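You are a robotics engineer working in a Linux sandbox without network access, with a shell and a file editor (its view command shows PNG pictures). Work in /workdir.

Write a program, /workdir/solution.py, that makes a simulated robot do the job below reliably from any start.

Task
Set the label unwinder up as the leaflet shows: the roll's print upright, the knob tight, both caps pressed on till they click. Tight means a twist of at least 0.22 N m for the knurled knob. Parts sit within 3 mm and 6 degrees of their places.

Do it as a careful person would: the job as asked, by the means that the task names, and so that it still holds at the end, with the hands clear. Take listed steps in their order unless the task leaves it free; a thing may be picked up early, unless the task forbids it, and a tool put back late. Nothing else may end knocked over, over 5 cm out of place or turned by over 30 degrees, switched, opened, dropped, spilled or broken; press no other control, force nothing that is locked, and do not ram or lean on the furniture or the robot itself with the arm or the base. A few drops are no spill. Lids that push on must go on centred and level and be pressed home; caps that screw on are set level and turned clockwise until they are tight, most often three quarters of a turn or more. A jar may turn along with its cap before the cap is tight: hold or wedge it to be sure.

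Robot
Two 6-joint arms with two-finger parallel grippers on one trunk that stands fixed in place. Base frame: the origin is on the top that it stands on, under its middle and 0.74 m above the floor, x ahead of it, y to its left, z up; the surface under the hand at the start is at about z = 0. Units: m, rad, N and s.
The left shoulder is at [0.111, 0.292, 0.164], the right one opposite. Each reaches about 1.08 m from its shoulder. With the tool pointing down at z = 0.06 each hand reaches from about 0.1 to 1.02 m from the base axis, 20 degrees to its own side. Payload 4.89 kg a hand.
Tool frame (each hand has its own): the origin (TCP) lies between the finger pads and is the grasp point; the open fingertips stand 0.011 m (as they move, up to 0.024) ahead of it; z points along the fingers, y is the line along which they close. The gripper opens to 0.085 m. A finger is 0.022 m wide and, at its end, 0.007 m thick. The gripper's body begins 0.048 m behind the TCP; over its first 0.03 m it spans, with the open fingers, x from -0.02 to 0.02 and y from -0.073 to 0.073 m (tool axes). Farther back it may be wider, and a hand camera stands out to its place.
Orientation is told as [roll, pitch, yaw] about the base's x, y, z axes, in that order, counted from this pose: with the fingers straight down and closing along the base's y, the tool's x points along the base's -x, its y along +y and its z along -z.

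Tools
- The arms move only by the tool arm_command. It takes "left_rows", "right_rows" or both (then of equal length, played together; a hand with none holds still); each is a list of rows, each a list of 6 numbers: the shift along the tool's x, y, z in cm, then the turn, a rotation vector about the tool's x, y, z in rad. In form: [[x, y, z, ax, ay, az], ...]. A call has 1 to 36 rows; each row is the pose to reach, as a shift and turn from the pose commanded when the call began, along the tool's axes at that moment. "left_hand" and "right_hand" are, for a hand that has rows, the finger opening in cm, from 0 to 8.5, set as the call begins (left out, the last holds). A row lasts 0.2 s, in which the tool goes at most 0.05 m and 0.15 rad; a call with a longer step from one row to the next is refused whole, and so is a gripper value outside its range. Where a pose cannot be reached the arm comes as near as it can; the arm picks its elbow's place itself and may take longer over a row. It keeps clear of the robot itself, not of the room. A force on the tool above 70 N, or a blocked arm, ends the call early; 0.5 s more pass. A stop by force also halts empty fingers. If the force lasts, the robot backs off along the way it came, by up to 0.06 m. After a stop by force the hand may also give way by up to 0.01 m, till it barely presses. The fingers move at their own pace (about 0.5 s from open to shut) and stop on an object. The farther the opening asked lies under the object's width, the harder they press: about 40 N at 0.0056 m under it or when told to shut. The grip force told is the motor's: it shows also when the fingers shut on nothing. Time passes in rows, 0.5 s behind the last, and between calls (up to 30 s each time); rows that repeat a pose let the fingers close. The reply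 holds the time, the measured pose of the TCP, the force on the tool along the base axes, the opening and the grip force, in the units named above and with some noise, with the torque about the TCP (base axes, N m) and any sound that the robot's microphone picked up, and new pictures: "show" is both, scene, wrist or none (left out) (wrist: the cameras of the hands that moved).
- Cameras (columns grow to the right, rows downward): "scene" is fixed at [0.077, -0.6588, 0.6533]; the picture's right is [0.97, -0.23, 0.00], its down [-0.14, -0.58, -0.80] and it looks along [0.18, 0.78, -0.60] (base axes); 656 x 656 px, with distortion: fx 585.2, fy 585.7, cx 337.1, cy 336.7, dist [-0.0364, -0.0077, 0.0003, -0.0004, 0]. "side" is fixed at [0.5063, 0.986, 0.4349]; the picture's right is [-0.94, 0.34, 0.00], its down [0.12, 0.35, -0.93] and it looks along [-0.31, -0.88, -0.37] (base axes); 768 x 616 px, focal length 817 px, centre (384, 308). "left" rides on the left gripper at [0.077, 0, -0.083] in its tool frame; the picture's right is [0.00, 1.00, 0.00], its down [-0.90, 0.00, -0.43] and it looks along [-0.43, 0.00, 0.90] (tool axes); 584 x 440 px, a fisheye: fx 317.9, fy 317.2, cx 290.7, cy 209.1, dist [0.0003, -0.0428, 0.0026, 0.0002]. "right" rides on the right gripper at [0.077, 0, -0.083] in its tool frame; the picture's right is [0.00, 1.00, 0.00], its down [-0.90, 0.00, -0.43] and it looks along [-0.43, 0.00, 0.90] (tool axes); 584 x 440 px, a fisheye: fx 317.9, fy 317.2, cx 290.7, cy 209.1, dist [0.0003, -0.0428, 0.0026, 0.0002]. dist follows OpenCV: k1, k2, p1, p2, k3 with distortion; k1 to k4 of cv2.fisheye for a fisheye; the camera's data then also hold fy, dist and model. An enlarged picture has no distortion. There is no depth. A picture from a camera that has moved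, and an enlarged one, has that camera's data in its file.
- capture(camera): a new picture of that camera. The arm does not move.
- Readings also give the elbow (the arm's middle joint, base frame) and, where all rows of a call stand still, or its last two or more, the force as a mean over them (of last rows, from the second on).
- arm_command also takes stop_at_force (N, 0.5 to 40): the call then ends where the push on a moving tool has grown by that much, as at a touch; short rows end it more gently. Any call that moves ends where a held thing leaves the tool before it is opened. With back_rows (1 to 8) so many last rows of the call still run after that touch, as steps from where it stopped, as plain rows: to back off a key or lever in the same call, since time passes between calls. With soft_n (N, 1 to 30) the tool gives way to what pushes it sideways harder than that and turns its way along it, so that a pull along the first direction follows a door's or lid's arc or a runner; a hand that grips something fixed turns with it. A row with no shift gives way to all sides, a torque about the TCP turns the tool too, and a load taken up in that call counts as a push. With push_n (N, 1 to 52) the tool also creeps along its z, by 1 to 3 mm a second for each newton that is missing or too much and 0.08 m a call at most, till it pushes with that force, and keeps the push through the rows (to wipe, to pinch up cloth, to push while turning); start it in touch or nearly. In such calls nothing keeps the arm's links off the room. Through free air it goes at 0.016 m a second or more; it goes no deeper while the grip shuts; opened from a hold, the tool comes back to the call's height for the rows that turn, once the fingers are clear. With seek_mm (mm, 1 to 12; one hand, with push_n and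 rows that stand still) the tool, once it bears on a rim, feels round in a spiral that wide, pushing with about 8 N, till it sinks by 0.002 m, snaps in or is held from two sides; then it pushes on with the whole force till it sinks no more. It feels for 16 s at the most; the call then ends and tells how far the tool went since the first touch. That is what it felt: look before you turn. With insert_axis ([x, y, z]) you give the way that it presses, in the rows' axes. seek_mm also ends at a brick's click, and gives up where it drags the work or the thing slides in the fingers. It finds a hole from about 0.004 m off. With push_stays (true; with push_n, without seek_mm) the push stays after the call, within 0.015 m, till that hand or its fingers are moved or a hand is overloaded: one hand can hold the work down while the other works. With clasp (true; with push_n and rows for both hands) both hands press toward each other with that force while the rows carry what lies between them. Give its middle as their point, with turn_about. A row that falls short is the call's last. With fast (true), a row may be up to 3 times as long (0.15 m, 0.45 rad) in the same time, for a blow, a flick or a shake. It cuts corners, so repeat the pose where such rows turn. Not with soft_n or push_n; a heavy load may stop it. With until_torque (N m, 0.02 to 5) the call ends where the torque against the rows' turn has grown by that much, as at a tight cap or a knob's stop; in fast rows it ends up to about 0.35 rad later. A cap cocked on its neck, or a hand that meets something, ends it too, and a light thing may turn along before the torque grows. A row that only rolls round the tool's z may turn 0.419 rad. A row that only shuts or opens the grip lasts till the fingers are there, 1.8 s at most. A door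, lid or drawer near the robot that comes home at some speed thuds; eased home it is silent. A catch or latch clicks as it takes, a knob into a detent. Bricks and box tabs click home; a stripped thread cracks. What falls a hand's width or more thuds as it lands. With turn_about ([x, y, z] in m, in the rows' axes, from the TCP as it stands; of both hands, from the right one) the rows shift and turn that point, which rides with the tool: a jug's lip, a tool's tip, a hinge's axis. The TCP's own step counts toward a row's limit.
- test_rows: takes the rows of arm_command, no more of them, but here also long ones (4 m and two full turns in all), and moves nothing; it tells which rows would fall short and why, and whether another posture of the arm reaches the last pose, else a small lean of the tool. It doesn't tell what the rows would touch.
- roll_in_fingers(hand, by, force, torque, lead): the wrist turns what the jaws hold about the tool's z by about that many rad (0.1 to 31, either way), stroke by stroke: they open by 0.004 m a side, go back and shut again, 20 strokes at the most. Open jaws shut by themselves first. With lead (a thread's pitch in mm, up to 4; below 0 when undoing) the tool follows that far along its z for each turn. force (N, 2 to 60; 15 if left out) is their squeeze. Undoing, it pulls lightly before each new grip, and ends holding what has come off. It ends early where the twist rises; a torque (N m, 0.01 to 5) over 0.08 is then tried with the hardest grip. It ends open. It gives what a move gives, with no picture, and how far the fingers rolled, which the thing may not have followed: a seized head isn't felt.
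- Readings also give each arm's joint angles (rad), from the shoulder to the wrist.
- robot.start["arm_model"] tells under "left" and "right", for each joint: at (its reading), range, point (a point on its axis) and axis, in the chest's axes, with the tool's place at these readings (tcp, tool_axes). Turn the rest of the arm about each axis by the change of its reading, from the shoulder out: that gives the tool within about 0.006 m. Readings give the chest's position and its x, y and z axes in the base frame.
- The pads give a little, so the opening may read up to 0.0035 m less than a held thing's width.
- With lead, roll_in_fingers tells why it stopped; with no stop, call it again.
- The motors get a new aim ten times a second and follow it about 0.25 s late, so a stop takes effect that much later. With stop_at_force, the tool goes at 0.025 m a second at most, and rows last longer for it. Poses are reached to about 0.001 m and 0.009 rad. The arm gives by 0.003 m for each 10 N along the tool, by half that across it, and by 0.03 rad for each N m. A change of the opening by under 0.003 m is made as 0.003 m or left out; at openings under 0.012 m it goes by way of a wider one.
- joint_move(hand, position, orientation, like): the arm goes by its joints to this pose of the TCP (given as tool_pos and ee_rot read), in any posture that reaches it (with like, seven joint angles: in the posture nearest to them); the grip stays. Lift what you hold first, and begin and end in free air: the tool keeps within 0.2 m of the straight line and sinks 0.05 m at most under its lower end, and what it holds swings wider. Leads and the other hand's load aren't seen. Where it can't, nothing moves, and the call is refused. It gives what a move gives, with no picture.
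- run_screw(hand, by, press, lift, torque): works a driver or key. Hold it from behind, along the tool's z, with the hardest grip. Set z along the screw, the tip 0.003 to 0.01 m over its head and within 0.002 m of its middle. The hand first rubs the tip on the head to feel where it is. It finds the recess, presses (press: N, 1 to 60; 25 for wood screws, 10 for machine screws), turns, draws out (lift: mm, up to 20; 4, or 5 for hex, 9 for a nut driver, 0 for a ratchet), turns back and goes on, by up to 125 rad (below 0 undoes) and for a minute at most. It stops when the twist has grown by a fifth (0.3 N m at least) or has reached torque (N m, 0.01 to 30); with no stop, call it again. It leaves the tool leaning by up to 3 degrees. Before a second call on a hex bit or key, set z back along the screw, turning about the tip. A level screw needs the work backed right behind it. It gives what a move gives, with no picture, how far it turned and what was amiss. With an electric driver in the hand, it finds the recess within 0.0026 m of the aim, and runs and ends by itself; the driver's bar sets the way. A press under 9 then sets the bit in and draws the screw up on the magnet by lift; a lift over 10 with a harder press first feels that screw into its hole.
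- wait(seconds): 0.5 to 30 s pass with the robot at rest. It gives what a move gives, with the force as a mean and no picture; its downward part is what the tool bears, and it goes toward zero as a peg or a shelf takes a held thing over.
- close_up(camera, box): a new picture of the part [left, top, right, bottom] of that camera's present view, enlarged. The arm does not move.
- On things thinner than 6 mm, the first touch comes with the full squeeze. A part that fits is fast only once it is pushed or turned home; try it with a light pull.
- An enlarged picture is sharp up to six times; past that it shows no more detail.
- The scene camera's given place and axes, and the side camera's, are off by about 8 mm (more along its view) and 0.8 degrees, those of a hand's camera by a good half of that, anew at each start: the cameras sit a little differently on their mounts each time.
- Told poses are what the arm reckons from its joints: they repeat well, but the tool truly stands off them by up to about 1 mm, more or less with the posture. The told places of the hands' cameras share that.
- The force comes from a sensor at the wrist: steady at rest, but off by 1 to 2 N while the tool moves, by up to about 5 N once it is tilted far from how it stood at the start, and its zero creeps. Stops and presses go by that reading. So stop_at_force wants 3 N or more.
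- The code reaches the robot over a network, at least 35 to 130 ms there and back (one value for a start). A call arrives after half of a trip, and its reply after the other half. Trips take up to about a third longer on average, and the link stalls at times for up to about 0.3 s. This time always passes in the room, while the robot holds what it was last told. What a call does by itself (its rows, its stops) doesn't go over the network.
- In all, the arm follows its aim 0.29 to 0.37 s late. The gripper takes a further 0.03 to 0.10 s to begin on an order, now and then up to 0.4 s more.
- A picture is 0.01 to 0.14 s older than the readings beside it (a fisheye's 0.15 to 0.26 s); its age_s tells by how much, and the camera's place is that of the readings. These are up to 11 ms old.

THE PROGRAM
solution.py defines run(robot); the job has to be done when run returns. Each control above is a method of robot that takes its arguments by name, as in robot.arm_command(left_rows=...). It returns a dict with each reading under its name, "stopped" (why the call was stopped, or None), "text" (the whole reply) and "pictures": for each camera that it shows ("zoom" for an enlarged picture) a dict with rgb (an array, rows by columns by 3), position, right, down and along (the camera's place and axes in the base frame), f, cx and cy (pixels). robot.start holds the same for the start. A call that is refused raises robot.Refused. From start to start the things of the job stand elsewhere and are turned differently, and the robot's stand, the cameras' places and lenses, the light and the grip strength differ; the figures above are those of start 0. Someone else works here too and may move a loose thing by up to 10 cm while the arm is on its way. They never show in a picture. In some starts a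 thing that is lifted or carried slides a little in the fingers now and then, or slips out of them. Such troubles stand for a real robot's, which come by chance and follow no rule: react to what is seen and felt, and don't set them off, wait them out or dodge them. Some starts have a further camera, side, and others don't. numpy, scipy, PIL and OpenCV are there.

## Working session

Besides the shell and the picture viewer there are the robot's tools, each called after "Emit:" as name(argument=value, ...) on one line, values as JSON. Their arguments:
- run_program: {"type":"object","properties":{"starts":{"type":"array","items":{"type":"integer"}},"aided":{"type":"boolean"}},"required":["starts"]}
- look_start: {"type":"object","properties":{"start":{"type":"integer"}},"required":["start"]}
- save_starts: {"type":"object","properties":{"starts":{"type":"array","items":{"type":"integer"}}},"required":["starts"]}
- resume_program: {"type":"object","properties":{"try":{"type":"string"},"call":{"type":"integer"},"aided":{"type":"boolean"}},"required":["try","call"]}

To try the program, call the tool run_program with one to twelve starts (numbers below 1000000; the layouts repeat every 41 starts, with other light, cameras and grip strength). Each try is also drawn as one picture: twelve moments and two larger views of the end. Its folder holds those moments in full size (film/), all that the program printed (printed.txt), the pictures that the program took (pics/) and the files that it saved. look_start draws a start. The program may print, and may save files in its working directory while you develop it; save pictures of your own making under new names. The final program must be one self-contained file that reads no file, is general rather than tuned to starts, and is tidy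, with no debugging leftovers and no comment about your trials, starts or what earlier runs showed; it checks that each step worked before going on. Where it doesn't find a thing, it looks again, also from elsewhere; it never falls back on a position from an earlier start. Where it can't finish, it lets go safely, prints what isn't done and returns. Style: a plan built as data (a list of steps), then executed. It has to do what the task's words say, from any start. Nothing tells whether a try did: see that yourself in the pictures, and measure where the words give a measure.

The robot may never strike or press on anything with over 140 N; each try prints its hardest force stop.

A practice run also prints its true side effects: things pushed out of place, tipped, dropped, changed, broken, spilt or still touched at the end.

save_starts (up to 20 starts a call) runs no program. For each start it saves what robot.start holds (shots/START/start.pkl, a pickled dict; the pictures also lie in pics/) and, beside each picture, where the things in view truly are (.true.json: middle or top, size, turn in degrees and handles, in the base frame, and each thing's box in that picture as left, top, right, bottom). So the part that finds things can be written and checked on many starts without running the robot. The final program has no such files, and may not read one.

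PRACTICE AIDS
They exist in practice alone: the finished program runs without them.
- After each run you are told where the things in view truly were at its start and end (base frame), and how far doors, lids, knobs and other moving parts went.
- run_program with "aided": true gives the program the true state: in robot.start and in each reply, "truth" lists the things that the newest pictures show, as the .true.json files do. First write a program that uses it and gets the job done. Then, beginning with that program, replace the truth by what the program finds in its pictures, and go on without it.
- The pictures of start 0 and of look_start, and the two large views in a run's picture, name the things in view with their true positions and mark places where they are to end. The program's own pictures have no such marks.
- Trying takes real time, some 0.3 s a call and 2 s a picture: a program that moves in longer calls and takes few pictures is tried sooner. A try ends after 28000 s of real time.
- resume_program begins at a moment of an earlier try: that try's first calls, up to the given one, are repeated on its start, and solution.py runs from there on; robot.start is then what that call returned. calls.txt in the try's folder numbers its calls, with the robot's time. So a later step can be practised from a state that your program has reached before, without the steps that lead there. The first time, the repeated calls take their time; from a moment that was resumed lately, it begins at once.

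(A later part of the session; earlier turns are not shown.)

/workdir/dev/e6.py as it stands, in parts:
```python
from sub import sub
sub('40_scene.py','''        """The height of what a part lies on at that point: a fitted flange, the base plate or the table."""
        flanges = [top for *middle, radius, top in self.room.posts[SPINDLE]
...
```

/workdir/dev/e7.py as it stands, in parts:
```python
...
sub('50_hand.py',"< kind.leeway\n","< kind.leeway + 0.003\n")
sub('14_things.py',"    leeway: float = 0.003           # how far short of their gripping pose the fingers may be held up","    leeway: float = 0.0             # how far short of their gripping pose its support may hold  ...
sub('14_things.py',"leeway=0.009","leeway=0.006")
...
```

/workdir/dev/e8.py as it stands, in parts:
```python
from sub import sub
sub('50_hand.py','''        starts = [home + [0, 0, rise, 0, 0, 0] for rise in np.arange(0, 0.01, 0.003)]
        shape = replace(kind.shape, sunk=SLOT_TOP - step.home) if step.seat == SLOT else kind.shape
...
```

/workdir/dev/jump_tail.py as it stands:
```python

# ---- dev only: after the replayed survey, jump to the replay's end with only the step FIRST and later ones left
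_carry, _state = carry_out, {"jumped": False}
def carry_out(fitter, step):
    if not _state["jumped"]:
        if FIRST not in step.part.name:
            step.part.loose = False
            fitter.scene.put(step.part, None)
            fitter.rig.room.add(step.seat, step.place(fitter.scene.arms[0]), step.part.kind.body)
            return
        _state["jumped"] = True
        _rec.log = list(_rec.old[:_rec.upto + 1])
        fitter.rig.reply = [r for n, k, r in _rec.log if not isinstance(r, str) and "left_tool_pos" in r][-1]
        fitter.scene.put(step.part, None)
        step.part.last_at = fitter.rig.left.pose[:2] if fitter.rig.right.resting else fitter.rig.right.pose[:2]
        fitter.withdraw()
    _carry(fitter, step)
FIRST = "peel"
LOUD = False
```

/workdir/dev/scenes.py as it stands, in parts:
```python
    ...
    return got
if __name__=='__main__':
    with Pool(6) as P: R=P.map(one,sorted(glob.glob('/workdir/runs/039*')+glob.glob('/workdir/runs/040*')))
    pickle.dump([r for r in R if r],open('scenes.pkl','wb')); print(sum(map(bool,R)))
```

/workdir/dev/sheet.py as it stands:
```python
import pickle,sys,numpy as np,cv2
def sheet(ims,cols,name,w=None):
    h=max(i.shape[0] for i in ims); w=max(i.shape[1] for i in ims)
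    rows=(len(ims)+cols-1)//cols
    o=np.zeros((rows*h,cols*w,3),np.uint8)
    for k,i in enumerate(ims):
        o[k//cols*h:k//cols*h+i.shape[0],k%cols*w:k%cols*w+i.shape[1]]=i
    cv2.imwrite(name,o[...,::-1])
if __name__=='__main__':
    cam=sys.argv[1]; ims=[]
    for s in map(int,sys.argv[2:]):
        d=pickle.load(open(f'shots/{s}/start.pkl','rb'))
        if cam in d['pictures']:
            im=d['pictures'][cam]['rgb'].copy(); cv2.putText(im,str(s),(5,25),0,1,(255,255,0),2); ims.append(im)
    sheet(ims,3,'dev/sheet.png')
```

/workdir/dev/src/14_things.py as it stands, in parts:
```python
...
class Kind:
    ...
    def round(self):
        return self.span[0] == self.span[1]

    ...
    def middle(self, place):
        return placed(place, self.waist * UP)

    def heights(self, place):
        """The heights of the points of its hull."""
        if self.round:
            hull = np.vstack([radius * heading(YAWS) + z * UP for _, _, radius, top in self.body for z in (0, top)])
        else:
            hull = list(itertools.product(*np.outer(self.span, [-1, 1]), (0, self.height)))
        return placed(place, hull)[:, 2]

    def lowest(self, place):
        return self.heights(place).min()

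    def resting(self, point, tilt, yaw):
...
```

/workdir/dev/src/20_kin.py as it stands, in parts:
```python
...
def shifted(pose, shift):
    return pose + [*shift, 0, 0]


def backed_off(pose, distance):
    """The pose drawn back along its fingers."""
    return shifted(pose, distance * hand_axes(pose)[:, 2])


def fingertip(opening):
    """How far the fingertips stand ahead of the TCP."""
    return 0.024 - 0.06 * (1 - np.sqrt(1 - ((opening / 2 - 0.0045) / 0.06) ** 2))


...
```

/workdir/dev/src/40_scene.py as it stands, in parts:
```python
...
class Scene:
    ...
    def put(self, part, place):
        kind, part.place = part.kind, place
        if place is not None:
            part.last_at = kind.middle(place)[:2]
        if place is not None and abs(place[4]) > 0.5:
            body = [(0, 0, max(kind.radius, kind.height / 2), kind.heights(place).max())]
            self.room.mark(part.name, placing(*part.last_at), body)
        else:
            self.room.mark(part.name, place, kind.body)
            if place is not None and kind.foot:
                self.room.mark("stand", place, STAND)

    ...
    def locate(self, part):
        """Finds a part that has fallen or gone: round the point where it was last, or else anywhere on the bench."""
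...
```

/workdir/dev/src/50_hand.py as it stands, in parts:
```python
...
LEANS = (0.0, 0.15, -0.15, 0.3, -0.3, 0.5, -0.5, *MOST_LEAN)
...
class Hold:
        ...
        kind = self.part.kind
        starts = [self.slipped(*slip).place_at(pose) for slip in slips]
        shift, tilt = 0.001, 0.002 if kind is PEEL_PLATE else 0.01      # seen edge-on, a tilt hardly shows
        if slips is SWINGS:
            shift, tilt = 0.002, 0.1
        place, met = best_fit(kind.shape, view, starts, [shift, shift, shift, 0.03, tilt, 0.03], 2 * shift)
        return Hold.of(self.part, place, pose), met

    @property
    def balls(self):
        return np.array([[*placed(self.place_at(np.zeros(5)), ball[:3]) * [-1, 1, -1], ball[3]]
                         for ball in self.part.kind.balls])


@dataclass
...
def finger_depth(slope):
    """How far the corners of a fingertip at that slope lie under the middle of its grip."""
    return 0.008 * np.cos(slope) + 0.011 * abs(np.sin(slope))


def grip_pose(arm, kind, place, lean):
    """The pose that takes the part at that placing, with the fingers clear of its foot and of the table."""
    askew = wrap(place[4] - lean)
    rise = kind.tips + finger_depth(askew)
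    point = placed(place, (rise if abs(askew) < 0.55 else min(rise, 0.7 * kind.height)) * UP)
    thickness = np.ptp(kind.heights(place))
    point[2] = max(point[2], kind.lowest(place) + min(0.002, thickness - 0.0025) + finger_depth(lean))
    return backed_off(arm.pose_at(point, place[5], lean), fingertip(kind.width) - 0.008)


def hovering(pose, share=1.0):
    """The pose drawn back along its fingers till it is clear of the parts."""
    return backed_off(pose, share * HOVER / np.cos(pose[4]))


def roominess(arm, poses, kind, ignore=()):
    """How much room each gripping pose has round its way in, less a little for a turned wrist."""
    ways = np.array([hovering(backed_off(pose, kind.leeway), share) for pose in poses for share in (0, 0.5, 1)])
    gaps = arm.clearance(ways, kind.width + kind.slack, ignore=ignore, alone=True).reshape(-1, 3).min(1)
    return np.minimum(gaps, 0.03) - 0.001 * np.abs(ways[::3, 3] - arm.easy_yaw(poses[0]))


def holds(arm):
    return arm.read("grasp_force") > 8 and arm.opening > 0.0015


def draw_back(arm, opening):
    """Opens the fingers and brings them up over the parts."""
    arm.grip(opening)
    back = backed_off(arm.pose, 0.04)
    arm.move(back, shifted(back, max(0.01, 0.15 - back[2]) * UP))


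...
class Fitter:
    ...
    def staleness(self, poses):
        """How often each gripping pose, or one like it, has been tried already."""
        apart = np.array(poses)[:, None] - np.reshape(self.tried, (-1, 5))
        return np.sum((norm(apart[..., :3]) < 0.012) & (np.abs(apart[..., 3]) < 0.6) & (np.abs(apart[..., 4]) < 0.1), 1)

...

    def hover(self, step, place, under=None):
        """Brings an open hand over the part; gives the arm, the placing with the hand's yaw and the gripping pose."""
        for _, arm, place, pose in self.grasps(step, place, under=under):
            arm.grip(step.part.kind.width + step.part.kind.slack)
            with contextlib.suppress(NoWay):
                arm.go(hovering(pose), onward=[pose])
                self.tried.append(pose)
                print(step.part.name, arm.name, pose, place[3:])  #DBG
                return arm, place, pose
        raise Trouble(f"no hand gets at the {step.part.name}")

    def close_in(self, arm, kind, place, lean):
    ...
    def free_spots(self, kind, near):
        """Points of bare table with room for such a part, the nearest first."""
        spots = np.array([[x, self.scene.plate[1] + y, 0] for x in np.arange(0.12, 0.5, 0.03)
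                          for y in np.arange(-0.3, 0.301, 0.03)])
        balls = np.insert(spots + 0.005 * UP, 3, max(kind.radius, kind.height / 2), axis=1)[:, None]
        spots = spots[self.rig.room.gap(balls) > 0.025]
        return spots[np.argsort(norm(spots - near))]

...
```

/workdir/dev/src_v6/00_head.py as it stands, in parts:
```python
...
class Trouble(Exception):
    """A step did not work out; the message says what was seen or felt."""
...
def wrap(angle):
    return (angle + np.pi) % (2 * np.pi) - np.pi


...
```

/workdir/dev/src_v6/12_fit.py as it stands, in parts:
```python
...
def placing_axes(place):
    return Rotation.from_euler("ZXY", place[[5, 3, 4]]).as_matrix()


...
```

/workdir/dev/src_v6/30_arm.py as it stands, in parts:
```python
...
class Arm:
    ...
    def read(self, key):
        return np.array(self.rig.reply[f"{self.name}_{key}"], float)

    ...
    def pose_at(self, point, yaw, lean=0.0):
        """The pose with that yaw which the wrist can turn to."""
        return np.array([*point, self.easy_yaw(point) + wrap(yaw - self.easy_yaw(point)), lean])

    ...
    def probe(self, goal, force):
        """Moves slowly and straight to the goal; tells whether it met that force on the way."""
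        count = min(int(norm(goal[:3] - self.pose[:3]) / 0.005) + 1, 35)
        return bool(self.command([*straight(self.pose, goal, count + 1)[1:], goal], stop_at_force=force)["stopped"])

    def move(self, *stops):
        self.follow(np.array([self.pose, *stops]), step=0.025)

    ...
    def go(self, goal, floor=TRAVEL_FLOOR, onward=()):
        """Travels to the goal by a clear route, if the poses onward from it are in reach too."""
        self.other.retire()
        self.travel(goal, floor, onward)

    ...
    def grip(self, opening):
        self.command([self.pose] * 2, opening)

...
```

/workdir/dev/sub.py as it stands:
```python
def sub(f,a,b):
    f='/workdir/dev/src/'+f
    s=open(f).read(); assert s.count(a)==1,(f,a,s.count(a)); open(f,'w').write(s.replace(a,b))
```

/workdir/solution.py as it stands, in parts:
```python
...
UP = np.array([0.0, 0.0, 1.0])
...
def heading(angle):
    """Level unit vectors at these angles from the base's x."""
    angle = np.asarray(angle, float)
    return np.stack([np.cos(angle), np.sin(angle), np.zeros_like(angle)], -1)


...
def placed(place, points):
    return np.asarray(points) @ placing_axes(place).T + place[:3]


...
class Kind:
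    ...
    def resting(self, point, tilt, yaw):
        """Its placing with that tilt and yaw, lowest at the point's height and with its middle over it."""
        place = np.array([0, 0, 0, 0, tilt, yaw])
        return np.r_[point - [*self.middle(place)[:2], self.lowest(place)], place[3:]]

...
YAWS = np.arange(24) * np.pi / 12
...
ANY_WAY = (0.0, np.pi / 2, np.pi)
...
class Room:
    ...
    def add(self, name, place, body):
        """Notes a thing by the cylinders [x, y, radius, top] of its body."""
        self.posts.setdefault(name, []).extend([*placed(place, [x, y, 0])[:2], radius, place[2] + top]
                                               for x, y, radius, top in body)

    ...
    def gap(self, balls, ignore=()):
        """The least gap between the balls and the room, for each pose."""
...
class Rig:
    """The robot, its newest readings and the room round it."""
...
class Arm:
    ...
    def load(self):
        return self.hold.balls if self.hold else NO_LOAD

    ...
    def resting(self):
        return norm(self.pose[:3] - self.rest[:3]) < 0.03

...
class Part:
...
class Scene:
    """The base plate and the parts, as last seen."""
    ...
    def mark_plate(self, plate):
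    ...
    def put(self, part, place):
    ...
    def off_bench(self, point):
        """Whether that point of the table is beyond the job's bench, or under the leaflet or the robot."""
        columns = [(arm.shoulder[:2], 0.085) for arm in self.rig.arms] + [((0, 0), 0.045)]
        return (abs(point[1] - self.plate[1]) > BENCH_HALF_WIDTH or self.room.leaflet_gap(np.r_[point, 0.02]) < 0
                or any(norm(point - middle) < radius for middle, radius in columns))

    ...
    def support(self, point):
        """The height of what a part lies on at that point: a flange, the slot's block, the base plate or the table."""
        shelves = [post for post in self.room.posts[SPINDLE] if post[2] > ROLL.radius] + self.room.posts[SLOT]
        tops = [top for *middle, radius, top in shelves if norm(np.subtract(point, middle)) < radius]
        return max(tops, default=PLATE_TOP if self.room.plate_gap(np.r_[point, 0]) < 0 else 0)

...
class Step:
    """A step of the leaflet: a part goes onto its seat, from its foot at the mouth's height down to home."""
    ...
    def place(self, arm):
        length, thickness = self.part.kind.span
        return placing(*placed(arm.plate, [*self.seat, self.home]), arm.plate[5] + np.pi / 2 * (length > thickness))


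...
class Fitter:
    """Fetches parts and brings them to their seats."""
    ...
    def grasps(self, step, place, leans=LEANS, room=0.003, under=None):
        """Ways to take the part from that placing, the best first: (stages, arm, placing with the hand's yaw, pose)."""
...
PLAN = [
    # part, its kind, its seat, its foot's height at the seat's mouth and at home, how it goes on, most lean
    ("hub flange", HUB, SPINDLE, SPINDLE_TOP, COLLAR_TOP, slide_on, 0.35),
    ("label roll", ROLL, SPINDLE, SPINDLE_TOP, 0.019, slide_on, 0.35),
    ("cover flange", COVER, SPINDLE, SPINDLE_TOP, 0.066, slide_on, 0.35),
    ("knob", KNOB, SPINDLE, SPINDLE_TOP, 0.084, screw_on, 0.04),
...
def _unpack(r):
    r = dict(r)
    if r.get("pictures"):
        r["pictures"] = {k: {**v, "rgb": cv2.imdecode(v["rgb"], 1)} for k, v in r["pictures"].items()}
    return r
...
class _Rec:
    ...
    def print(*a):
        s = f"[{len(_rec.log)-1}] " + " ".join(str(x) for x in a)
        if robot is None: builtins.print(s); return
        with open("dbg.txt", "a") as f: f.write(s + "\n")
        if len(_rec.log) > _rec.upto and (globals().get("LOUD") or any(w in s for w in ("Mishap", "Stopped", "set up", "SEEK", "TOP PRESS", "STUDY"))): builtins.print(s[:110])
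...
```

```bash
cd /workdir/dev; cat rec.py; cat R.py; cat src/16_find.py
```

```text
# ---- dev only
import pickle, os, time, traceback, builtins
np.set_printoptions(suppress=True, linewidth=200, precision=4)
def _pack(r):
    r = dict(r)
    if r.get("pictures"):
        r["pictures"] = {k: {**v, "rgb": cv2.imencode(".png", np.asarray(v["rgb"]), [16, 1])[1]} for k, v in r["pictures"].items()}
    return r
def _unpack(r):
    r = dict(r)
    if r.get("pictures"):
        r["pictures"] = {k: {**v, "rgb": cv2.imdecode(v["rgb"], 1)} for k, v in r["pictures"].items()}
    return r
class _Done(BaseException): pass
class _Rec:
    def __init__(self, robot, replay=None, upto=None):
        self.robot, self.Refused = robot, (robot.Refused if robot else type("Refused", (Exception,), {}))
        self.old = pickle.load(open(replay, "rb")) if replay else None
        self.upto = (upto if upto is not None else len(self.old) - 1) if replay else 0
        self.start = _unpack(self.old[0][2]) if replay else robot.start
        self.log = [("start", {}, _pack(self.start))]
    def __getattr__(self, name):
        def call(**kw):
            n = len(self.log)
            if n <= self.upto:
                oname, okw, r = self.old[n]
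                if oname != name:
                    print("REPLAY MISMATCH", n, oname, name); raise _Done()
                self.log.append(self.old[n])
                if isinstance(r, str): raise self.Refused(r)
                return _unpack(r)
            if self.robot is None: raise _Done()
            try: r = getattr(self.robot, name)(**kw)
            except self.Refused as e:
                self.log.append((name, kw, str(e))); raise
            self.log.append((name, kw, _pack(r)))
            return r
        return call
_run = run
def run(robot, replay=globals().get("REPLAY"), upto=globals().get("UPTO")):
    global _rec, print
    _rec = _Rec(robot, replay, upto)
    def print(*a):
        s = f"[{len(_rec.log)-1}] " + " ".join(str(x) for x in a)
        if robot is None: builtins.print(s); return
        with open("dbg.txt", "a") as f: f.write(s + "\n")
        if len(_rec.log) > _rec.upto and (globals().get("LOUD") or any(w in s for w in ("Mishap", "Stopped", "set up", "SEEK", "TOP PRESS", "STUDY"))): builtins.print(s[:110])
    try: _run(_rec)
    except _Done: pass
    except Exception: builtins.print(traceback.format_exc()[-1500:])
    finally:
        if robot is not None: pickle.dump(_rec.log, open("log.pkl", "wb"))
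from L import *
exec(open('/workdir/dev/rec.py').read().split('_run = run')[0].replace('import pickle, os, time,','import pickle, os,'))
class Log:
    def __init__(s,run):
        s.dir=sorted(glob.glob(f'/workdir/runs/{run}'))[-1]; s.log=pickle.load(open(s.dir+'/log.pkl','rb'))
        class FR: start=_unpack(s.log[0][2])
        s.rig=Rig(FR)
        import re,os
        for l in (open(s.dir+'/dbg.txt') if os.path.exists(s.dir+'/dbg.txt') else []):
            if 'CAL' in l:
                A=getattr(s.rig,l.split()[2]); v=[np.array(x.split(),float) for x in re.findall(r'\[([-\d. e+]+)\]',l)]
                A.plate=placing(v[1][0],v[1][1],0,v[1][2]); A.mount=v[2]
    def at(s,i):
        s.rig.reply=[r for n,k,r in s.log[:i+1] if not isinstance(r,str) and 'left_tool_pos' in r][-1]
    def arm(s,i):
        k=s.log[i][1]; return getattr(s.rig,k.get('camera') or k.get('hand') or ('left' if 'left_rows' in k else 'right'))
    def view(s,i):
        s.at(i); return s.arm(i).view_of(list(_unpack(s.log[i][2])['pictures'].values())[0])
    def idx(s,*names): return [i for i,e in enumerate(s.log) if e[0] in names]
    def truth(s,i,name): return [t for t in s.log[i][2].get('truth',[]) if name in t['name']]
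def small(im,k=.5,t=''):
    im=cv2.resize(np.asarray(im,np.uint8),None,fx=k,fy=k,interpolation=cv2.INTER_AREA); cv2.putText(im,str(t),(3,14),0,.5,(255,0,0),1); return im
# ---------------------------------------------------------------- finding things

HUES = {"orange": (41, 14, 0.35), "red": (0, 16, 0.3), "green": (143, 22, 0.28), "blue": (221, 14, 0.38),
        "leaf": (100, 30, 0.3)}


def table_tone(view):
    """The middling colour of the picture's upper half, which is mostly bare table."""
    return np.median(view.rgb[:len(view.rgb) // 2].reshape(-1, 3), axis=0)


def coloured(rgb, tone, name):
    """Which pixels have that colour, given the table's tone in the picture."""
    hue, saturation, value = np.moveaxis(cv2.cvtColor((rgb / tone).astype(np.float32), cv2.COLOR_RGB2HSV), -1, 0)
    if name in HUES:
        middle, spread, least = HUES[name]
        return (np.abs((hue - middle + 180) % 360 - 180) < spread) & (saturation > least) & (value > 0.2)
    if name == "white":
        return (saturation < 0.22) & (value > 0.7)
    if name == "black":
        return (saturation < 0.33) & (value < 0.9)
    brightest = cv2.dilate(value, np.ones((13, 13), np.uint8))
    return (value < 0.8 * brightest) | (value < 0.5)


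class Flat:
    """A picture laid onto the level plane at height z, round the place under its camera."""

    def __init__(self, view, z, step):
        reach = 1.15 * (view.position[2] - z)
        low = np.maximum(view.position[:2] - reach, [-0.09, -2])
        high = np.minimum(view.position[:2] + reach, [0.72, 2])
        self.grid = np.stack([*np.meshgrid(*[np.arange(a, b, step) for a, b in zip(low, high)], indexing="ij")], -1)
        pixels = view.project(np.dstack([self.grid, np.full(self.grid.shape[:2], z)]))
        self.step, self.tone = step, table_tone(view)
        self.seen = view.shows(pixels) & (norm(self.grid - view.position[:2]) < reach)
        self.rgb = view.sample(pixels)
        roots = cv2.GaussianBlur(np.sqrt(self.rgb + 8), (0, 0), 0.6)
        along_x, along_y = np.gradient(roots, axis=(0, 1))
        strength = ((along_x ** 2 + along_y ** 2).sum(-1) + 0.03) / np.maximum(self.seen, 1e-9)
        self.edges = [((along_x ** 2 - along_y ** 2).sum(-1) / strength).astype(np.float32),
                      (2 * (along_x * along_y).sum(-1) / strength).astype(np.float32)]

    def gather(self, image, points, weights=1.0):
        """The weighted mean of the image over a pattern of points, wherever the pattern is put."""
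        half = int(np.abs(points[:, :2]).max() / self.step) + 1
        kernel = np.zeros((2 * half + 1, 2 * half + 1), np.float32)
        np.add.at(kernel, tuple((np.round(points[:, :2] / self.step).astype(int) + half).T), weights / len(points))
        return cv2.filter2D(image, -1, kernel, borderType=cv2.BORDER_CONSTANT)

    def matches(self, rims, patches, yaws, least):
        """Places (score, x, y, yaw) where both the rims and the coloured patches show."""
        masks = [(coloured(self.rgb, self.tone, name) & self.seen).astype(np.float32) for name, _ in patches]
        scores = []
        for yaw in yaws:
            turn = turn_z(yaw).T
            doubled = 2 * (np.arctan2(rims[:, 4], rims[:, 3]) + yaw)
            score = -sum(self.gather(image, rims[:, :3] @ turn, part(doubled))
                         for image, part in zip(self.edges, (np.cos, np.sin)))
            for mask, (_, points) in zip(masks, patches):
                score *= self.gather(mask, points[:, :3] @ turn) ** 2
            scores.append(score)
        best, which = np.max(scores, 0), np.argmax(scores, 0)
        peaks = np.argwhere((best > least) & (best == maximum_filter(best, int(0.03 / self.step))))
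        return sorted(((best[i, j], *self.grid[i, j], yaws[which[i, j]]) for i, j in peaks), reverse=True)[:8]


def find_plate(views):
    """The base plate's rough placing, or None."""
    rims = rectangle(*2 * PLATE_SPAN)
    best = (0.35, None)
    for view in views:
        flat = Flat(view, PLATE_TOP, 0.004)
        for _, x, y, yaw in flat.matches(rims, [("black", 0.85 * rims)], np.arange(0, np.pi, 0.05), 0.3)[:2]:
            for half_turn in (0, np.pi):
                place, _, met = fit(PLATE, [view], placing(x, y, 0, wrap(yaw + half_turn)),
                                    [0.01, 0.01, 0.005, 0, 0, 0.05], [0.006, 0.004, 0.003, 0.002])
                best = max(best, (met, place * [1, 1, 0, 0, 0, 1]), key=lambda entry: entry[0])
    return best[1]


def find_leaflet(views):
    """The placing of the middle of the leaflet's foot edge, or None."""
    best = (0.6, None)
    for view in views:
        red = coloured(view.rgb, table_tone(view), "red").astype(np.uint8)
        _, _, sizes, middles = cv2.connectedComponentsWithStats(red)
        for pixel in middles[(sizes[:, 4] > 30) & (sizes[:, 4] < 2000)]:
            ray = view.rays(pixel)
            knob = view.position + ray * (LEAFLET_KNOB[2] - view.position[2]) / min(ray[2], -0.01)
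            if not 0.35 < knob[0] < 0.75 or ray[2] > -0.6:
                continue
            for yaw in np.arange(-0.4, 0.41, 0.1):
                start = placing(*(knob - turn_z(yaw) @ LEAFLET_KNOB)[:2], 0, yaw)
                place, _, met = fit(LEAFLET, [view], start, [0.01, 0.01, 0.006, 0, 0, 0.1], [0.008, 0.005, 0.003])
                best = max(best, (met, place * [1, 1, 0, 0, 0, 1]), key=lambda entry: entry[0])
    return best[1]


def sightings(view, pattern, foot=0.0):
    """Places (score, x, y, yaw) where the picture seems to show the pattern."""
    step = pattern.coarse * (0.0015 if view.position[2] > 0.3 else 0.001)
    yaws = np.arange(0, pattern.turns + 0.01, pattern.coarse * 0.08)
    return Flat(view, foot + pattern.level, step).matches(pattern.rims, pattern.patches, yaws, 0.15)


def likeliest(entries, least):
    """Of sightings in several pictures, those that stand for different places, the likeliest first."""
    groups = []
    for entry in sorted(entries, reverse=True):
        group = next((group for group in groups if norm(np.subtract(group[0], entry)[1:3]) < 0.018), None)
        if group:
            group.append(entry)
        elif entry[0] > least:
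            groups.append([entry])
    return [group[0] for group in sorted(groups, key=lambda group: -sum(entry[0] ** 3 for entry in group[:3]))]


def shows_colour(view, tone, pattern, place):
    """Whether the view shows a standing part's colour on its top, at that placing."""
    colour, points = pattern.patches[0]
    pixels = view.project(placed(place, points[:, :3] + pattern.level * UP))
    shown = view.shows(pixels)
    return np.sum(shown & coloured(view.sample(pixels[None]), tone, colour)[0]) > shown.sum() / 2


def print_reversed(views, place):
    """Whether the roll's green band shows at its upper end in that placing; it belongs at its foot."""
    lead = 0.0
    for view, (z, sign) in itertools.product(views, ((0.005, -1), (ROLL.height - 0.005, 1))):
        points = ring(ROLL.radius, z)[:, :3]
        eye = (view.position - place[:3]) @ placing_axes(place)
        pixels = view.project(placed(place, points))
        red, green, blue = view.sample(pixels).T
        shown = view.shows(pixels) & ROLL.shape.in_sight(points, eye)
        lead += sign * np.sum(shown & (green > 1.2 * np.maximum(red, blue)))
    return lead > 0


def fit_fallen(kind, views, point):
    """Fits a part that may lie any way near that point of its support: its placing and the share of edges met."""
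    tilts = np.arange(0, kind.most_askew + 0.9 if kind.flanged else max([0.4, *kind.rests]) + 0.01, np.pi / 8)
    starts = [kind.resting(point + kind.foot * UP, tilt, yaw)
              for tilt in tilts for yaw in (YAWS[:1] if kind.round and np.sin(tilt) < 0.1 else YAWS)]
    freedom = [0.01, 0.01, 0.006, 0.2, 0.2, 0.2]
    reaches = [0.014, 0.01] * kind.flanged + [0.007, 0.005, 0.003, 0.002]
    fits = sorted((fit(kind.shape, views, start, freedom, reaches) for start in starts), key=lambda entry: -entry[2])
    fits = [fit(kind.shape, views, place, freedom, [0.003, 0.002, 0.001, 0.0007, 0.0005]) for place, _, _ in fits[:12]]
    place, _, met = max(fits, key=lambda entry: entry[2])
    if kind is ROLL and print_reversed(views, place):
        place = kind.turned(place, UPSIDE_DOWN)
    return place, met
```

```bash
cd /workdir/dev; cat L.py | head -20; cat > mc.py <<'EOF'
import sys,pickle,io,contextlib
from multiprocessing import Pool
sys.path.insert(0,'/workdir')
import solution as s
from solution import *
S=pickle.load(open('scenes.pkl','rb'))
def build(sc,k):
    class FR: start=s._unpack(sc['start'])
    rig=Rig(FR); steps=[Step(Part(n,kd),*r) for n,kd,*r in PLAN]
    scene=Scene(rig,[st.part for st in steps]); scene.mark_plate(sc['plate']); scene.room.leaflet=sc['leaflet']
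    for a in rig.arms: a.plate=sc['plate']
    for i,(st,p) in enumerate(zip(steps,sc['parts'])):
        if i<k: st.part.loose=False; rig.room.add(st.seat,st.place(rig.left),st.part.kind.body)
        elif i>k: scene.put(st.part,p)
    return Fitter(scene),steps[k]
def hull(kind,place):
    pts=np.vstack([r*heading(YAWS)+z*UP for r in (kind.radius,) for z in np.linspace(0,kind.height,7)])
    return np.insert(placed(place,pts),3,0.0,axis=1)[None]
def fall(f,st,sc,k,rng):
    kind=st.part.kind; room=f.rig.room
    a,b=sc['parts'][k][:2],st.place(f.rig.left)[:2]
    while True:
        u=rng.random(); u=0 if u<0.4 else 1 if u>0.8 else rng.random()
        p=a+u*(b-a)+rng.normal(size=2)*0.03; yaw=rng.uniform(-np.pi,np.pi)
        tilt=rng.choice(ANY_WAY,p=[.15,.7,.15]); 
        if kind.reversible and tilt>2: tilt=0
        lev=f.scene.support(p)
        if lev>0.011 or f.scene.off_bench(p): continue
        pl=kind.resting(np.r_[p,lev+0.0002],tilt,yaw)
        if room.gap(hull(kind,pl))[0]<0: continue
        if abs(tilt-np.pi/2)<0.1:
            for _ in range(int(rng.exponential(30))):
                q=p+0.001*heading(yaw+np.pi/2)[:2]; pl2=kind.resting(np.r_[q,lev+0.0002],tilt,yaw)
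                if room.gap(hull(kind,pl2))[0]<0 or f.scene.support(q)!=lev or f.scene.off_bench(q): break
                p,pl=q,pl2
        return pl,lev,u
def one(args):
    i,k,seed=args
    rng=np.random.default_rng([i,k,seed]); sc=S[i]
    f,st=build(sc,k); pl,lev,u=fall(f,st,sc,k,rng); f.scene.put(st.part,pl)
    g=f.grasps(st,pl)
    extra=len(list(f.end_grips(st.part))) if not g and hasattr(f,'end_grips') else 0
    return i,k,seed,pl,lev,u,len(g),extra
if __name__=='__main__':
    n=int(sys.argv[1])
    with Pool(2) as P: R=P.map(one,[(i,k,sd) for i in range(len(S)) for k in (1,3,4,5,6,7) for sd in range(n)])
    pickle.dump(R,open('mc.pkl','wb'))
    for k in (1,3,4,5,6,7):
        for lev in (0,0.01):
            r=[x for x in R if x[1]==k and x[4]==lev]
            print(PLAN[k][0],lev,len(r),'none',sum(x[6]==0 for x in r),'lying none',sum(x[6]==0 and abs(x[3][4]-1.57)<.1 for x in r),'left',sum(x[6]==0 and not x[7] for x in r))
EOF
time OMP_NUM_THREADS=1 python3 mc.py 2
```

```text
import sys,glob,json,time,pickle; sys.path.insert(0,'/workdir/dev')
from scipy.optimize import least_squares
from cam import loadpic, things, start
from sheet import sheet
for f in sorted(glob.glob('/workdir/dev/src/[0-8]*.py')): exec(compile(open(f).read(),f,'exec'))
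np.set_printoptions(suppress=True,linewidth=200,precision=4)
def draw(view,shape,place,reach=None,k=1):
    im=cv2.resize(view.rgb.astype(np.uint8),None,fx=k,fy=k,interpolation=cv2.INTER_CUBIC); e=shape.outline(view,place); px,_=edge_pixels(view,place,e)
    for p in px:
        if np.abs(p).max()<2000: cv2.circle(im,tuple((((p+.5)*k-.5)*16).astype(int)),16,(255,0,255),-1,cv2.LINE_AA,4)
    return im
label roll 0 47 none 0 lying none 0 left 0
label roll 0.01 1 none 0 lying none 0 left 0
knob 0 48 none 1 lying none 1 left 1
knob 0.01 0 none 0 lying none 0 left 0
white roller 0 35 none 1 lying none 1 left 1
white roller 0.01 13 none 2 lying none 2 left 2
blue roller 0 40 none 2 lying none 2 left 2
blue roller 0.01 8 none 1 lying none 1 left 1
white roller's cap 0 32 none 2 lying none 2 left 2
white roller's cap 0.01 16 none 5 lying none 5 left 5
blue roller's cap 0 35 none 2 lying none 2 left 2
blue roller's cap 0.01 13 none 3 lying none 3 left 3
real	0m45.470s
user	1m25.765s
sys	0m1.920s
```

```bash
cd /workdir/dev; cp -r src src_v7; cat > e9.py <<'EOF'
from sub import sub
sub('50_hand.py', '''def hovering(pose, share=1.0):''', '''def end_grips(arm, kind, place):
    """Poses that take a round part by its two ends, where it lies on its side."""
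    axis, floor = placing_axes(place)[:, 2], kind.lowest(place) + 0.002
    for way, lean, shift in itertools.product((1, -1), LEANS[:7], (0, 0.005, -0.005)):
        yaw = np.arctan2(axis[1], axis[0]) + way * np.pi / 2
        point = kind.middle(place) + shift * heading(yaw)
        point[2] = max(point[2], floor + finger_depth(lean))
        yield backed_off(arm.pose_at(point, yaw, lean), fingertip(kind.height) - 0.008)


def hovering(pose, share=1.0):''')
EOF
python3 e9.py; ./build.sh -; cat > mc2.py <<'EOF'
from mc import *
R=[r for r in pickle.load(open('mc.pkl','rb')) if r[6]==0]
for i,k,seed,pl,lev,u,_,_ in R:
    f,st=build(S[i],k); f.scene.put(st.part,pl); kind=st.part.kind
    out=[]
    for slack in (0.012,0.008):
        ek=replace(kind,width=kind.height,slack=slack)
        best=max((roominess(a,list(end_grips(a,kind,pl)),ek,[st.part.name]).max()) for a in f.scene.arms)
        out.append(round(best*1000,1))
    st.part.kind=replace(kind,slack=0.008)
    loc=(kind.middle(pl)-S[i]['plate'][:3])@placing_axes(S[i]['plate'])
    print(i,st.part.name,lev,round(u,2),(loc*1000).round(),round(pl[4],2),round(wrap(pl[5]-S[i]['plate'][5]),2),'ends',out,'small slack',len(f.grasps(st,pl)))
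EOF
python3 mc2.py
```

```text
0 white roller's cap 0.01 1 [ 50. -13.  20.] 1.57 -2.37 ends [np.float64(3.1), np.float64(2.8)] small slack 0
2 white roller's cap 0.01 0.93 [ 97. -48.  20.] 1.57 -1.16 ends [np.float64(1.1), np.float64(2.2)] small slack 0
3 white roller's cap 0 0 [ 96. 189.  10.] 1.57 -0.05 ends [np.float64(7.9), np.float64(7.8)] small slack 0
3 blue roller's cap 0.01 0.85 [80. 46. 20.] 1.57 -1.58 ends [np.float64(2.5), np.float64(2.2)] small slack 4
4 blue roller's cap 0 0.47 [23. 83. 10.] 1.57 2.64 ends [np.float64(1.0), np.float64(0.9)] small slack 0
5 blue roller 0 0 [ 91. 132.  13.] 1.57 3.11 ends [np.float64(14.0), np.float64(13.4)] small slack 0
9 white roller's cap 0.01 0.89 [88.  7. 20.] 1.57 -0.73 ends [np.float64(-7.3), np.float64(-5.7)] small slack 0
10 knob 0 0.53 [-150.    3.   17.] 1.57 -1.51 ends [np.float64(7.9), np.float64(7.8)] small slack 0
11 white roller's cap 0 0 [23. 83. 10.] 1.57 2.69 ends [np.float64(1.2), np.float64(1.3)] small slack 0
12 blue roller's cap 0 0 [286.  49.  10.] 1.57 -2.53 ends [np.float64(-5.9), np.float64(-4.9)] small slack 0
13 blue roller's cap 0.01 0.94 [ 80. -19.  20.] 1.57 2.98 ends [np.float64(-7.2), np.float64(-6.4)] small slack 0
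15 white roller 0 0 [ 24. 179.  13.] 1.57 -0.06 ends [np.float64(18.6), np.float64(18.1)] small slack 30
15 white roller's cap 0.01 1 [ 53. -12.  20.] 1.57 -2.9 ends [np.float64(2.7), np.float64(2.4)] small slack 0
16 white roller 0.01 0.49 [117.  53.  23.] 1.57 2.91 ends [np.float64(6.8), np.float64(5.9)] small slack 0
16 blue roller's cap 0.01 0.84 [30. 14. 20.] 1.57 0.88 ends [np.float64(-3.3), np.float64(-2.9)] small slack 0
18 blue roller 0.01 0.83 [ 34. -10.  23.] 1.57 -2.01 ends [np.float64(6.5), np.float64(5.8)] small slack 4
19 white roller 0.01 1 [63. -0. 23.] 1.57 -0.19 ends [np.float64(-5.2), np.float64(-3.9)] small slack 7
22 blue roller 0 0 [  83. -299.   13.] 1.57 -2.72 ends [np.float64(-30.1), np.float64(-30.1)] small slack 0
22 white roller's cap 0.01 1 [18. 17. 20.] 1.57 -0.03 ends [np.float64(-7.9), np.float64(-7.9)] small slack 0
```

```bash
cd /workdir/dev; cat > mc2.py <<'EOF'
from mc import *
R=[r for r in pickle.load(open('mc.pkl','rb')) if r[6]==0]
def rough(f,part):
    kind,place=part.kind,part.place; H=hull(kind,place)[0][:,:3]; out=[]
    for arm,yaw in itertools.product(f.scene.arms,YAWS+place[5]):
        width=np.ptp(H@heading(yaw+np.pi/2))
        ek=replace(kind,width=width,slack=0.006); poses=[]
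        for lean,shift in itertools.product(LEANS,(0,0.005,-0.005)):
            point=kind.middle(place)+shift*heading(yaw); point[2]=max(point[2],kind.lowest(place)+0.002+finger_depth(lean))
            poses.append(backed_off(arm.pose_at(point,yaw,lean),fingertip(width)-0.008))
        r=roominess(arm,poses,ek,[part.name]); out.append((round(r.max()*1000,1),round(wrap(yaw-place[5])*57.3),round(width*1000),poses[r.argmax()][4]))
    return max(out)
import time
for i,k,seed,pl,lev,u,_,_ in R:
    f,st=build(S[i],k); f.scene.put(st.part,pl); kind=st.part.kind
    loc=(kind.middle(pl)-S[i]['plate'][:3])@placing_axes(S[i]['plate']); t=time.time()
    print(i,st.part.name,lev,(loc*1000).round(),kind.middle(pl).round(3),np.array(rough(f,st.part)),round(time.time()-t,1))
EOF
python3 mc2.py
```

```text
0 white roller's cap 0.01 [ 50. -13.  20.] [0.322 0.106 0.02 ] [  2.7 -90.   16.    0.3] 1.6
2 white roller's cap 0.01 [ 97. -48.  20.] [ 0.287 -0.042  0.02 ] [  2.5 120.   24.    0.5] 1.6
3 white roller's cap 0 [ 96. 189.  10.] [ 0.474 -0.091  0.01 ] [ 7.7 90.  16.  -0.5] 1.7
3 blue roller's cap 0.01 [80. 46. 20.] [ 0.331 -0.075  0.02 ] [   2.9 -150.    25.    -0.3] 1.7
4 blue roller's cap 0 [23. 83. 10.] [ 0.368 -0.017  0.01 ] [  5.9  -60.    24.    -0.15] 1.5
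5 blue roller 0 [ 91. 132.  13.] [ 0.418 -0.085  0.013] [ 13.1  -90.    50.    -0.15] 1.5
9 white roller's cap 0.01 [88.  7. 20.] [0.342 0.166 0.02 ] [   2.3 -135.    25.    -0.5] 1.6
10 knob 0 [-150.    3.   17.] [0.288 0.156 0.017] [ 7.8  90.   17.    0.15] 1.6
11 white roller's cap 0 [23. 83. 10.] [0.417 0.033 0.01 ] [  5.1  -60.    24.    -0.15] 1.6
12 blue roller's cap 0 [286.  49.  10.] [ 0.384 -0.23   0.01 ] [   9.3  -150.     25.      0.15] 1.6
13 blue roller's cap 0.01 [ 80. -19.  20.] [ 0.266 -0.075  0.02 ] [   2.5  -135.     25.      0.15] 1.6
15 white roller 0 [ 24. 179.  13.] [0.513 0.03  0.013] [17.9  90.   50.   -0.15] 1.5
15 white roller's cap 0.01 [ 53. -12.  20.] [0.322 0.001 0.02 ] [  2.6 -75.   21.    0.3] 1.6
16 white roller 0.01 [117.  53.  23.] [ 0.338 -0.012  0.023] [  10.5 -120.    56.     0.5] 1.6
16 blue roller's cap 0.01 [30. 14. 20.] [0.3   0.075 0.02 ] [ 2.1  60.   24.   -0.15] 1.6
18 blue roller 0.01 [ 34. -10.  23.] [ 0.325 -0.029  0.023] [   6.1 -120.    56.     0. ] 1.5
19 white roller 0.01 [63. -0. 23.] [0.335 0.092 0.023] [  5.3 150.   48.    0. ] 1.5
22 blue roller 0 [  83. -299.   13.] [ 0.036 -0.028  0.013] [   4.4  -150.     48.      0.87] 1.3
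22 white roller's cap 0.01 [18. 17. 20.] [0.352 0.036 0.02 ] [ 2. 60. 24.  0.] 1.3
```

```bash
cd /workdir/dev; rm -rf src; cp -r src_v7 src; cat > e9.py <<'EOF'
from sub import sub
sub('14_things.py', '''    def heights(self, place):
        """The heights of the points of its hull."""
''', '''    def hull(self, place):
        """The points that span it."""
''')
sub('14_things.py', '''        return placed(place, hull)[:, 2]

    def lowest(self, place):
        return self.heights(place).min()
''', '''        return placed(place, hull)

    def lowest(self, place):
        return self.hull(place)[:, 2].min()
''')
sub('14_things.py', '''    @property
    def waist(self):''', '''    @property
    def rolls(self):
        return self.round and not self.flanged

    @property
    def waist(self):''')
sub('40_scene.py', "kind.heights(place).max())]", "kind.hull(place)[:, 2].max())]")
sub('50_hand.py', '''def grip_pose(arm, kind, place, lean):
    """The pose that takes the part at that placing, with the fingers clear of its foot and of the table."""
    askew = wrap(place[4] - lean)
    rise = kind.tips + finger_depth(askew)
    point = placed(place, (rise if abs(askew) < 0.55 else min(rise, 0.7 * kind.height)) * UP)
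    thickness = np.ptp(kind.heights(place))
    point[2] = max(point[2], kind.lowest(place) + min(0.002, thickness - 0.0025) + finger_depth(lean))
    return backed_off(arm.pose_at(point, place[5], lean), fingertip(kind.width) - 0.008)
''', '''def pose_round(arm, kind, place, point, yaw, lean):
    """The pose that grips the part at that point, or as much higher as keeps the fingers off its support."""
    thickness = np.ptp(kind.hull(place)[:, 2])
    height = max(point[2], kind.lowest(place) + min(0.002, thickness - 0.0025) + finger_depth(lean))
    return backed_off(arm.pose_at([*point[:2], height], yaw, lean), fingertip(kind.width) - 0.008)


def grip_pose(arm, kind, place, lean):
    """The pose that takes the part at that placing, with the fingers clear of its foot."""
    askew = wrap(place[4] - lean)
    rise = kind.tips + finger_depth(askew)
    point = placed(place, (rise if abs(askew) < 0.55 else min(rise, 0.7 * kind.height)) * UP)
    return pose_round(arm, kind, place, point, place[5], lean)
''')
sub('50_hand.py', '''    def hover(self, step, place, under=None):
        """Brings an open hand over the part; gives the arm, the placing with the hand's yaw and the gripping pose."""
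        for _, arm, place, pose in self.grasps(step, place, under=under):
            arm.grip(step.part.kind.width + step.part.kind.slack)
            with contextlib.suppress(NoWay):
                arm.go(hovering(pose), onward=[pose])
                self.tried.append(pose)
                print(step.part.name, arm.name, pose, place[3:])  #DBG
                return arm, place, pose
        raise Trouble(f"no hand gets at the {step.part.name}")
''', '''    def rough_grasps(self, part):
        """Ways to pinch a part from any side, the best first: (arm, its kind with the width that way, pose)."""
        place, options = part.place, []
        for arm, turn in itertools.product(self.scene.arms, YAWS):
            yaw = place[5] + turn
            kind = replace(part.kind, width=np.ptp(part.kind.hull(place) @ heading(yaw + np.pi / 2)), slack=0.007)
            poses = np.array([pose_round(arm, kind, place, kind.middle(place), yaw, lean) for lean in LEANS])
            rooms = roominess(arm, poses, kind, [part.name])
            costs = 0.01 * self.staleness(poses) + 0.003 * (np.abs(LEANS) + abs(np.sin(2 * turn))) - rooms
            options += [(cost, arm, kind, pose) for cost, room, pose in zip(costs, rooms, poses) if room > -0.002]
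        return [grasp for _, *grasp in sorted(options, key=lambda option: option[0])]

    def hover(self, part, grasps):
        """Brings an open hand over the part, for the first of the grasps that it can get to; gives that grasp."""
        for *_, arm, kind, pose in grasps:
            arm.grip(kind.width + kind.slack)
            with contextlib.suppress(NoWay):
                arm.go(hovering(pose), onward=[pose])
                self.tried.append(pose)
                print(part.name, arm.name, pose, _, kind.width)  #DBG
                return *_, arm, kind, pose
        raise Trouble(f"no hand gets at the {part.name}")
''')
EOF
echo
```

```text
(no output)
```

```bash
cd /workdir/dev; python3 - <<'EOF'
s=open('e9.py').read()
s=s[:s.index("sub('50_hand.py', '''    def hover(self, step")]
s+='''
sub('50_hand.py', """    def hover(self, step, place, under=None):
""", """    def pinches(self, part):
        \\"\\"\\"Ways to pinch a part from any side, the best first: (arm, its kind with its width that way, pose).\\"\\"\\"
        place, options = part.place, []
        for arm, turn in itertools.product(self.scene.arms, YAWS):
            yaw = place[5] + turn
            kind = replace(part.kind, width=np.ptp(part.kind.hull(place) @ heading(yaw + np.pi / 2)), slack=0.007)
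            poses = [pose_round(arm, kind, place, kind.middle(place), yaw, lean) for lean in LEANS]
            rooms = roominess(arm, poses, kind, [part.name])
            costs = 0.01 * self.staleness(poses) + 0.003 * (np.abs(LEANS) + abs(np.sin(2 * turn))) - rooms
            options += [(cost, arm, kind, pose) for cost, room, pose in zip(costs, rooms, poses) if room > -0.002]
        return [pinch for _, *pinch in sorted(options, key=lambda option: option[0])]

    def hover_at(self, arm, kind, pose):
        \\"\\"\\"Brings an open hand over that gripping pose; tells whether there was a way.\\"\\"\\"
        arm.grip(kind.width + kind.slack)
        try:
            arm.go(hovering(pose), onward=[pose])
        except NoWay:
            return False
        self.tried.append(pose)
        return True

    def hover(self, step, place, under=None):
""")
sub('50_hand.py', """            arm.grip(step.part.kind.width + step.part.kind.slack)
            with contextlib.suppress(NoWay):
                arm.go(hovering(pose), onward=[pose])
                self.tried.append(pose)
""", """            if self.hover_at(arm, step.part.kind, pose):
""")
sub('50_hand.py', """    def close_in(self""", """    def free_up(self, part):
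        \\"\\"\\"Pinches a part that has rolled against something, and lays it where there is room round it.\\"\\"\\"
        pinch = next((pinch for pinch in self.pinches(part)[:8] if self.hover_at(*pinch)), None)
        if pinch is None:
            raise Trouble(f"no hand gets at the {part.name}")
        (arm, kind, pose), foot = pinch, np.r_[part.last_at, part.kind.lowest(part.place)]
        self.scene.put(part, None)
        if not arm.probe(pose, 5):
            arm.grip(0)
        print("   PINCH", part.name, arm.name, pose, round(kind.width, 4), arm.opening)  #DBG
        arm.move(shifted(arm.pose, 0.012 * UP), hovering(pose))
        if not holds(arm):
            raise Trouble(f"the {part.name} did not come into the fingers")
        goals = np.array([shifted(pose, spot - foot) for spot in self.free_spots(kind, foot)])
        for goal in [*goals[roominess(arm, goals, kind) > 0.012][:3], pose]:
            with contextlib.suppress(NoWay):
                arm.go(hovering(goal), onward=[goal])
                break
        arm.probe(shifted(goal, -0.005 * UP), 5)
        part.last_at = foot[:2] + goal[:2] - pose[:2]
        draw_back(arm, kind.width + kind.slack)

    def close_in(self""")
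sub('50_hand.py', """        for _ in range(5):
            if part.place is None:
                self.scene.locate(part)
            expected = part.place
""", """        for attempt in range(5):
            if part.place is None:
                self.scene.locate(part)
            if part.kind.rolls and (attempt == 3 or not self.grasps(step, part.place)):
                self.free_up(part)
                continue
            expected = part.place
""")
'''
open('e9.py','w').write(s)
EOF
python3 e9.py; sed -i 's/"TOP PRESS", "STUDY"/"TOP PRESS", "STUDY", "PINCH"/' rec.py; ./build.sh -; grep -n "heights" src/*.py; sed -i "s/extra=len(list(f.end_grips(st.part))) if not g and hasattr(f,'end_grips') else 0/extra=len(f.pinches(st.part)) if not g else 0/" mc.py;  time OMP_NUM_THREADS=1 python3 mc.py 10
```

```text
label roll 0 237 none 1 lying none 1 left 0
label roll 0.01 3 none 0 lying none 0 left 0
knob 0 231 none 5 lying none 5 left 0
knob 0.01 9 none 2 lying none 2 left 0
white roller 0 187 none 7 lying none 7 left 0
white roller 0.01 53 none 7 lying none 7 left 0
blue roller 0 184 none 11 lying none 11 left 0
blue roller 0.01 56 none 12 lying none 12 left 0
white roller's cap 0 170 none 14 lying none 14 left 0
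white roller's cap 0.01 70 none 24 lying none 24 left 0
blue roller's cap 0 193 none 16 lying none 16 left 0
blue roller's cap 0.01 47 none 14 lying none 14 left 0
real	4m48.119s
user	9m18.677s
sys	0m3.376s
```

```bash
cd /workdir/dev; sed -i 's/^FIRST = .*/FIRST = "blue"/' jump_tail.py; cat src/90_run.py jump_tail.py > exp_jump.py; ./build.sh dev/exp_jump.py 040_start619 194; tail -75 ../solution.py | grep -n "REPLAY=\|FIRST ="
```

```text
20:FIRST = "blue"
22:REPLAY='/workdir/runs/040_start619/log.pkl'; UPTO=194
```

Emit:
resume_program(try="040_start619", call=194)

```text
start 619: the program ran to its end; ended at 1003 s after 229 calls; force stops 0; side effects: none; picture: runs/041_start619/film.png
truly, at the start (base frame, m): hub flange middle [0.205, 0.367, 0.025], turned 165.0 degrees; basil label roll middle [0.185, 0.523, 0.023], turned 22.0 degrees; cover flange middle [0.438, 0.365, 0.009], turned -99.0 degrees; guide roller middle [0.377, -0.059, 0.025], turned 9.0 degrees; guide roller middle [0.203, 0.14, 0.025], turned 90.0 degrees; peel plate middle [0.446, -0.046, 0.036], turned -121.0 degrees; knurled knob middle [0.318, 0.452, 0.009], turned -11.0 degrees; retaining cap middle [0.54, -0.084, 0.008], turned 30.0 degrees; retaining cap middle [0.366, -0.11, 0.008], turned -101.0 degrees; leaflet middle [0.625, 0.239, 0.133], turned -90.0 degrees; plate stand middle [0.446, -0.046, 0.008], turned -121.0 degrees
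truly, at the end (base frame, m): hub flange middle [0.335, 0.22, 0.041], turned 99.0 degrees; basil label roll middle [0.335, 0.221, 0.042], turned -176.0 degrees; cover flange middle [0.335, 0.22, 0.075], turned -128.0 degrees; guide roller middle [0.375, 0.125, 0.041], turned -155.0 degrees; guide roller middle [0.3, 0.096, 0.041], turned 45.0 degrees; peel plate middle [0.336, 0.043, 0.04], turned 180.0 degrees; knurled knob middle [0.335, 0.22, 0.092], turned -80.0 degrees; retaining cap middle [0.375, 0.125, 0.075], turned 89.0 degrees; retaining cap middle [0.3, 0.095, 0.075], turned -88.0 degrees
[218]    STUDY blue roller 4 [ 0.3955 -0.0917  0.0136] [0.0082 1.5755 2.103 ] 0.68
[228]    PINCH blue roller right [ 0.3939 -0.0926  0.0253  0.5323 -0.15  ] 0.05 0.05
[258]    STUDY blue roller 4 [ 0.4196 -0.1459  0.0127] [-0.0217  1.5694  2.106 ] 0.6
[300]    STUDY blue roller 4 [ 0.3006 -0.1457  0.0128] [0.0072 1.5658 3.1422] 0.66
[344]    STUDY blue roller 4 [ 0.4152 -0.144   0.0249] [ 0.0034 -0.0018  0.0114] 0.85
[419] The label unwinder is set up.
```

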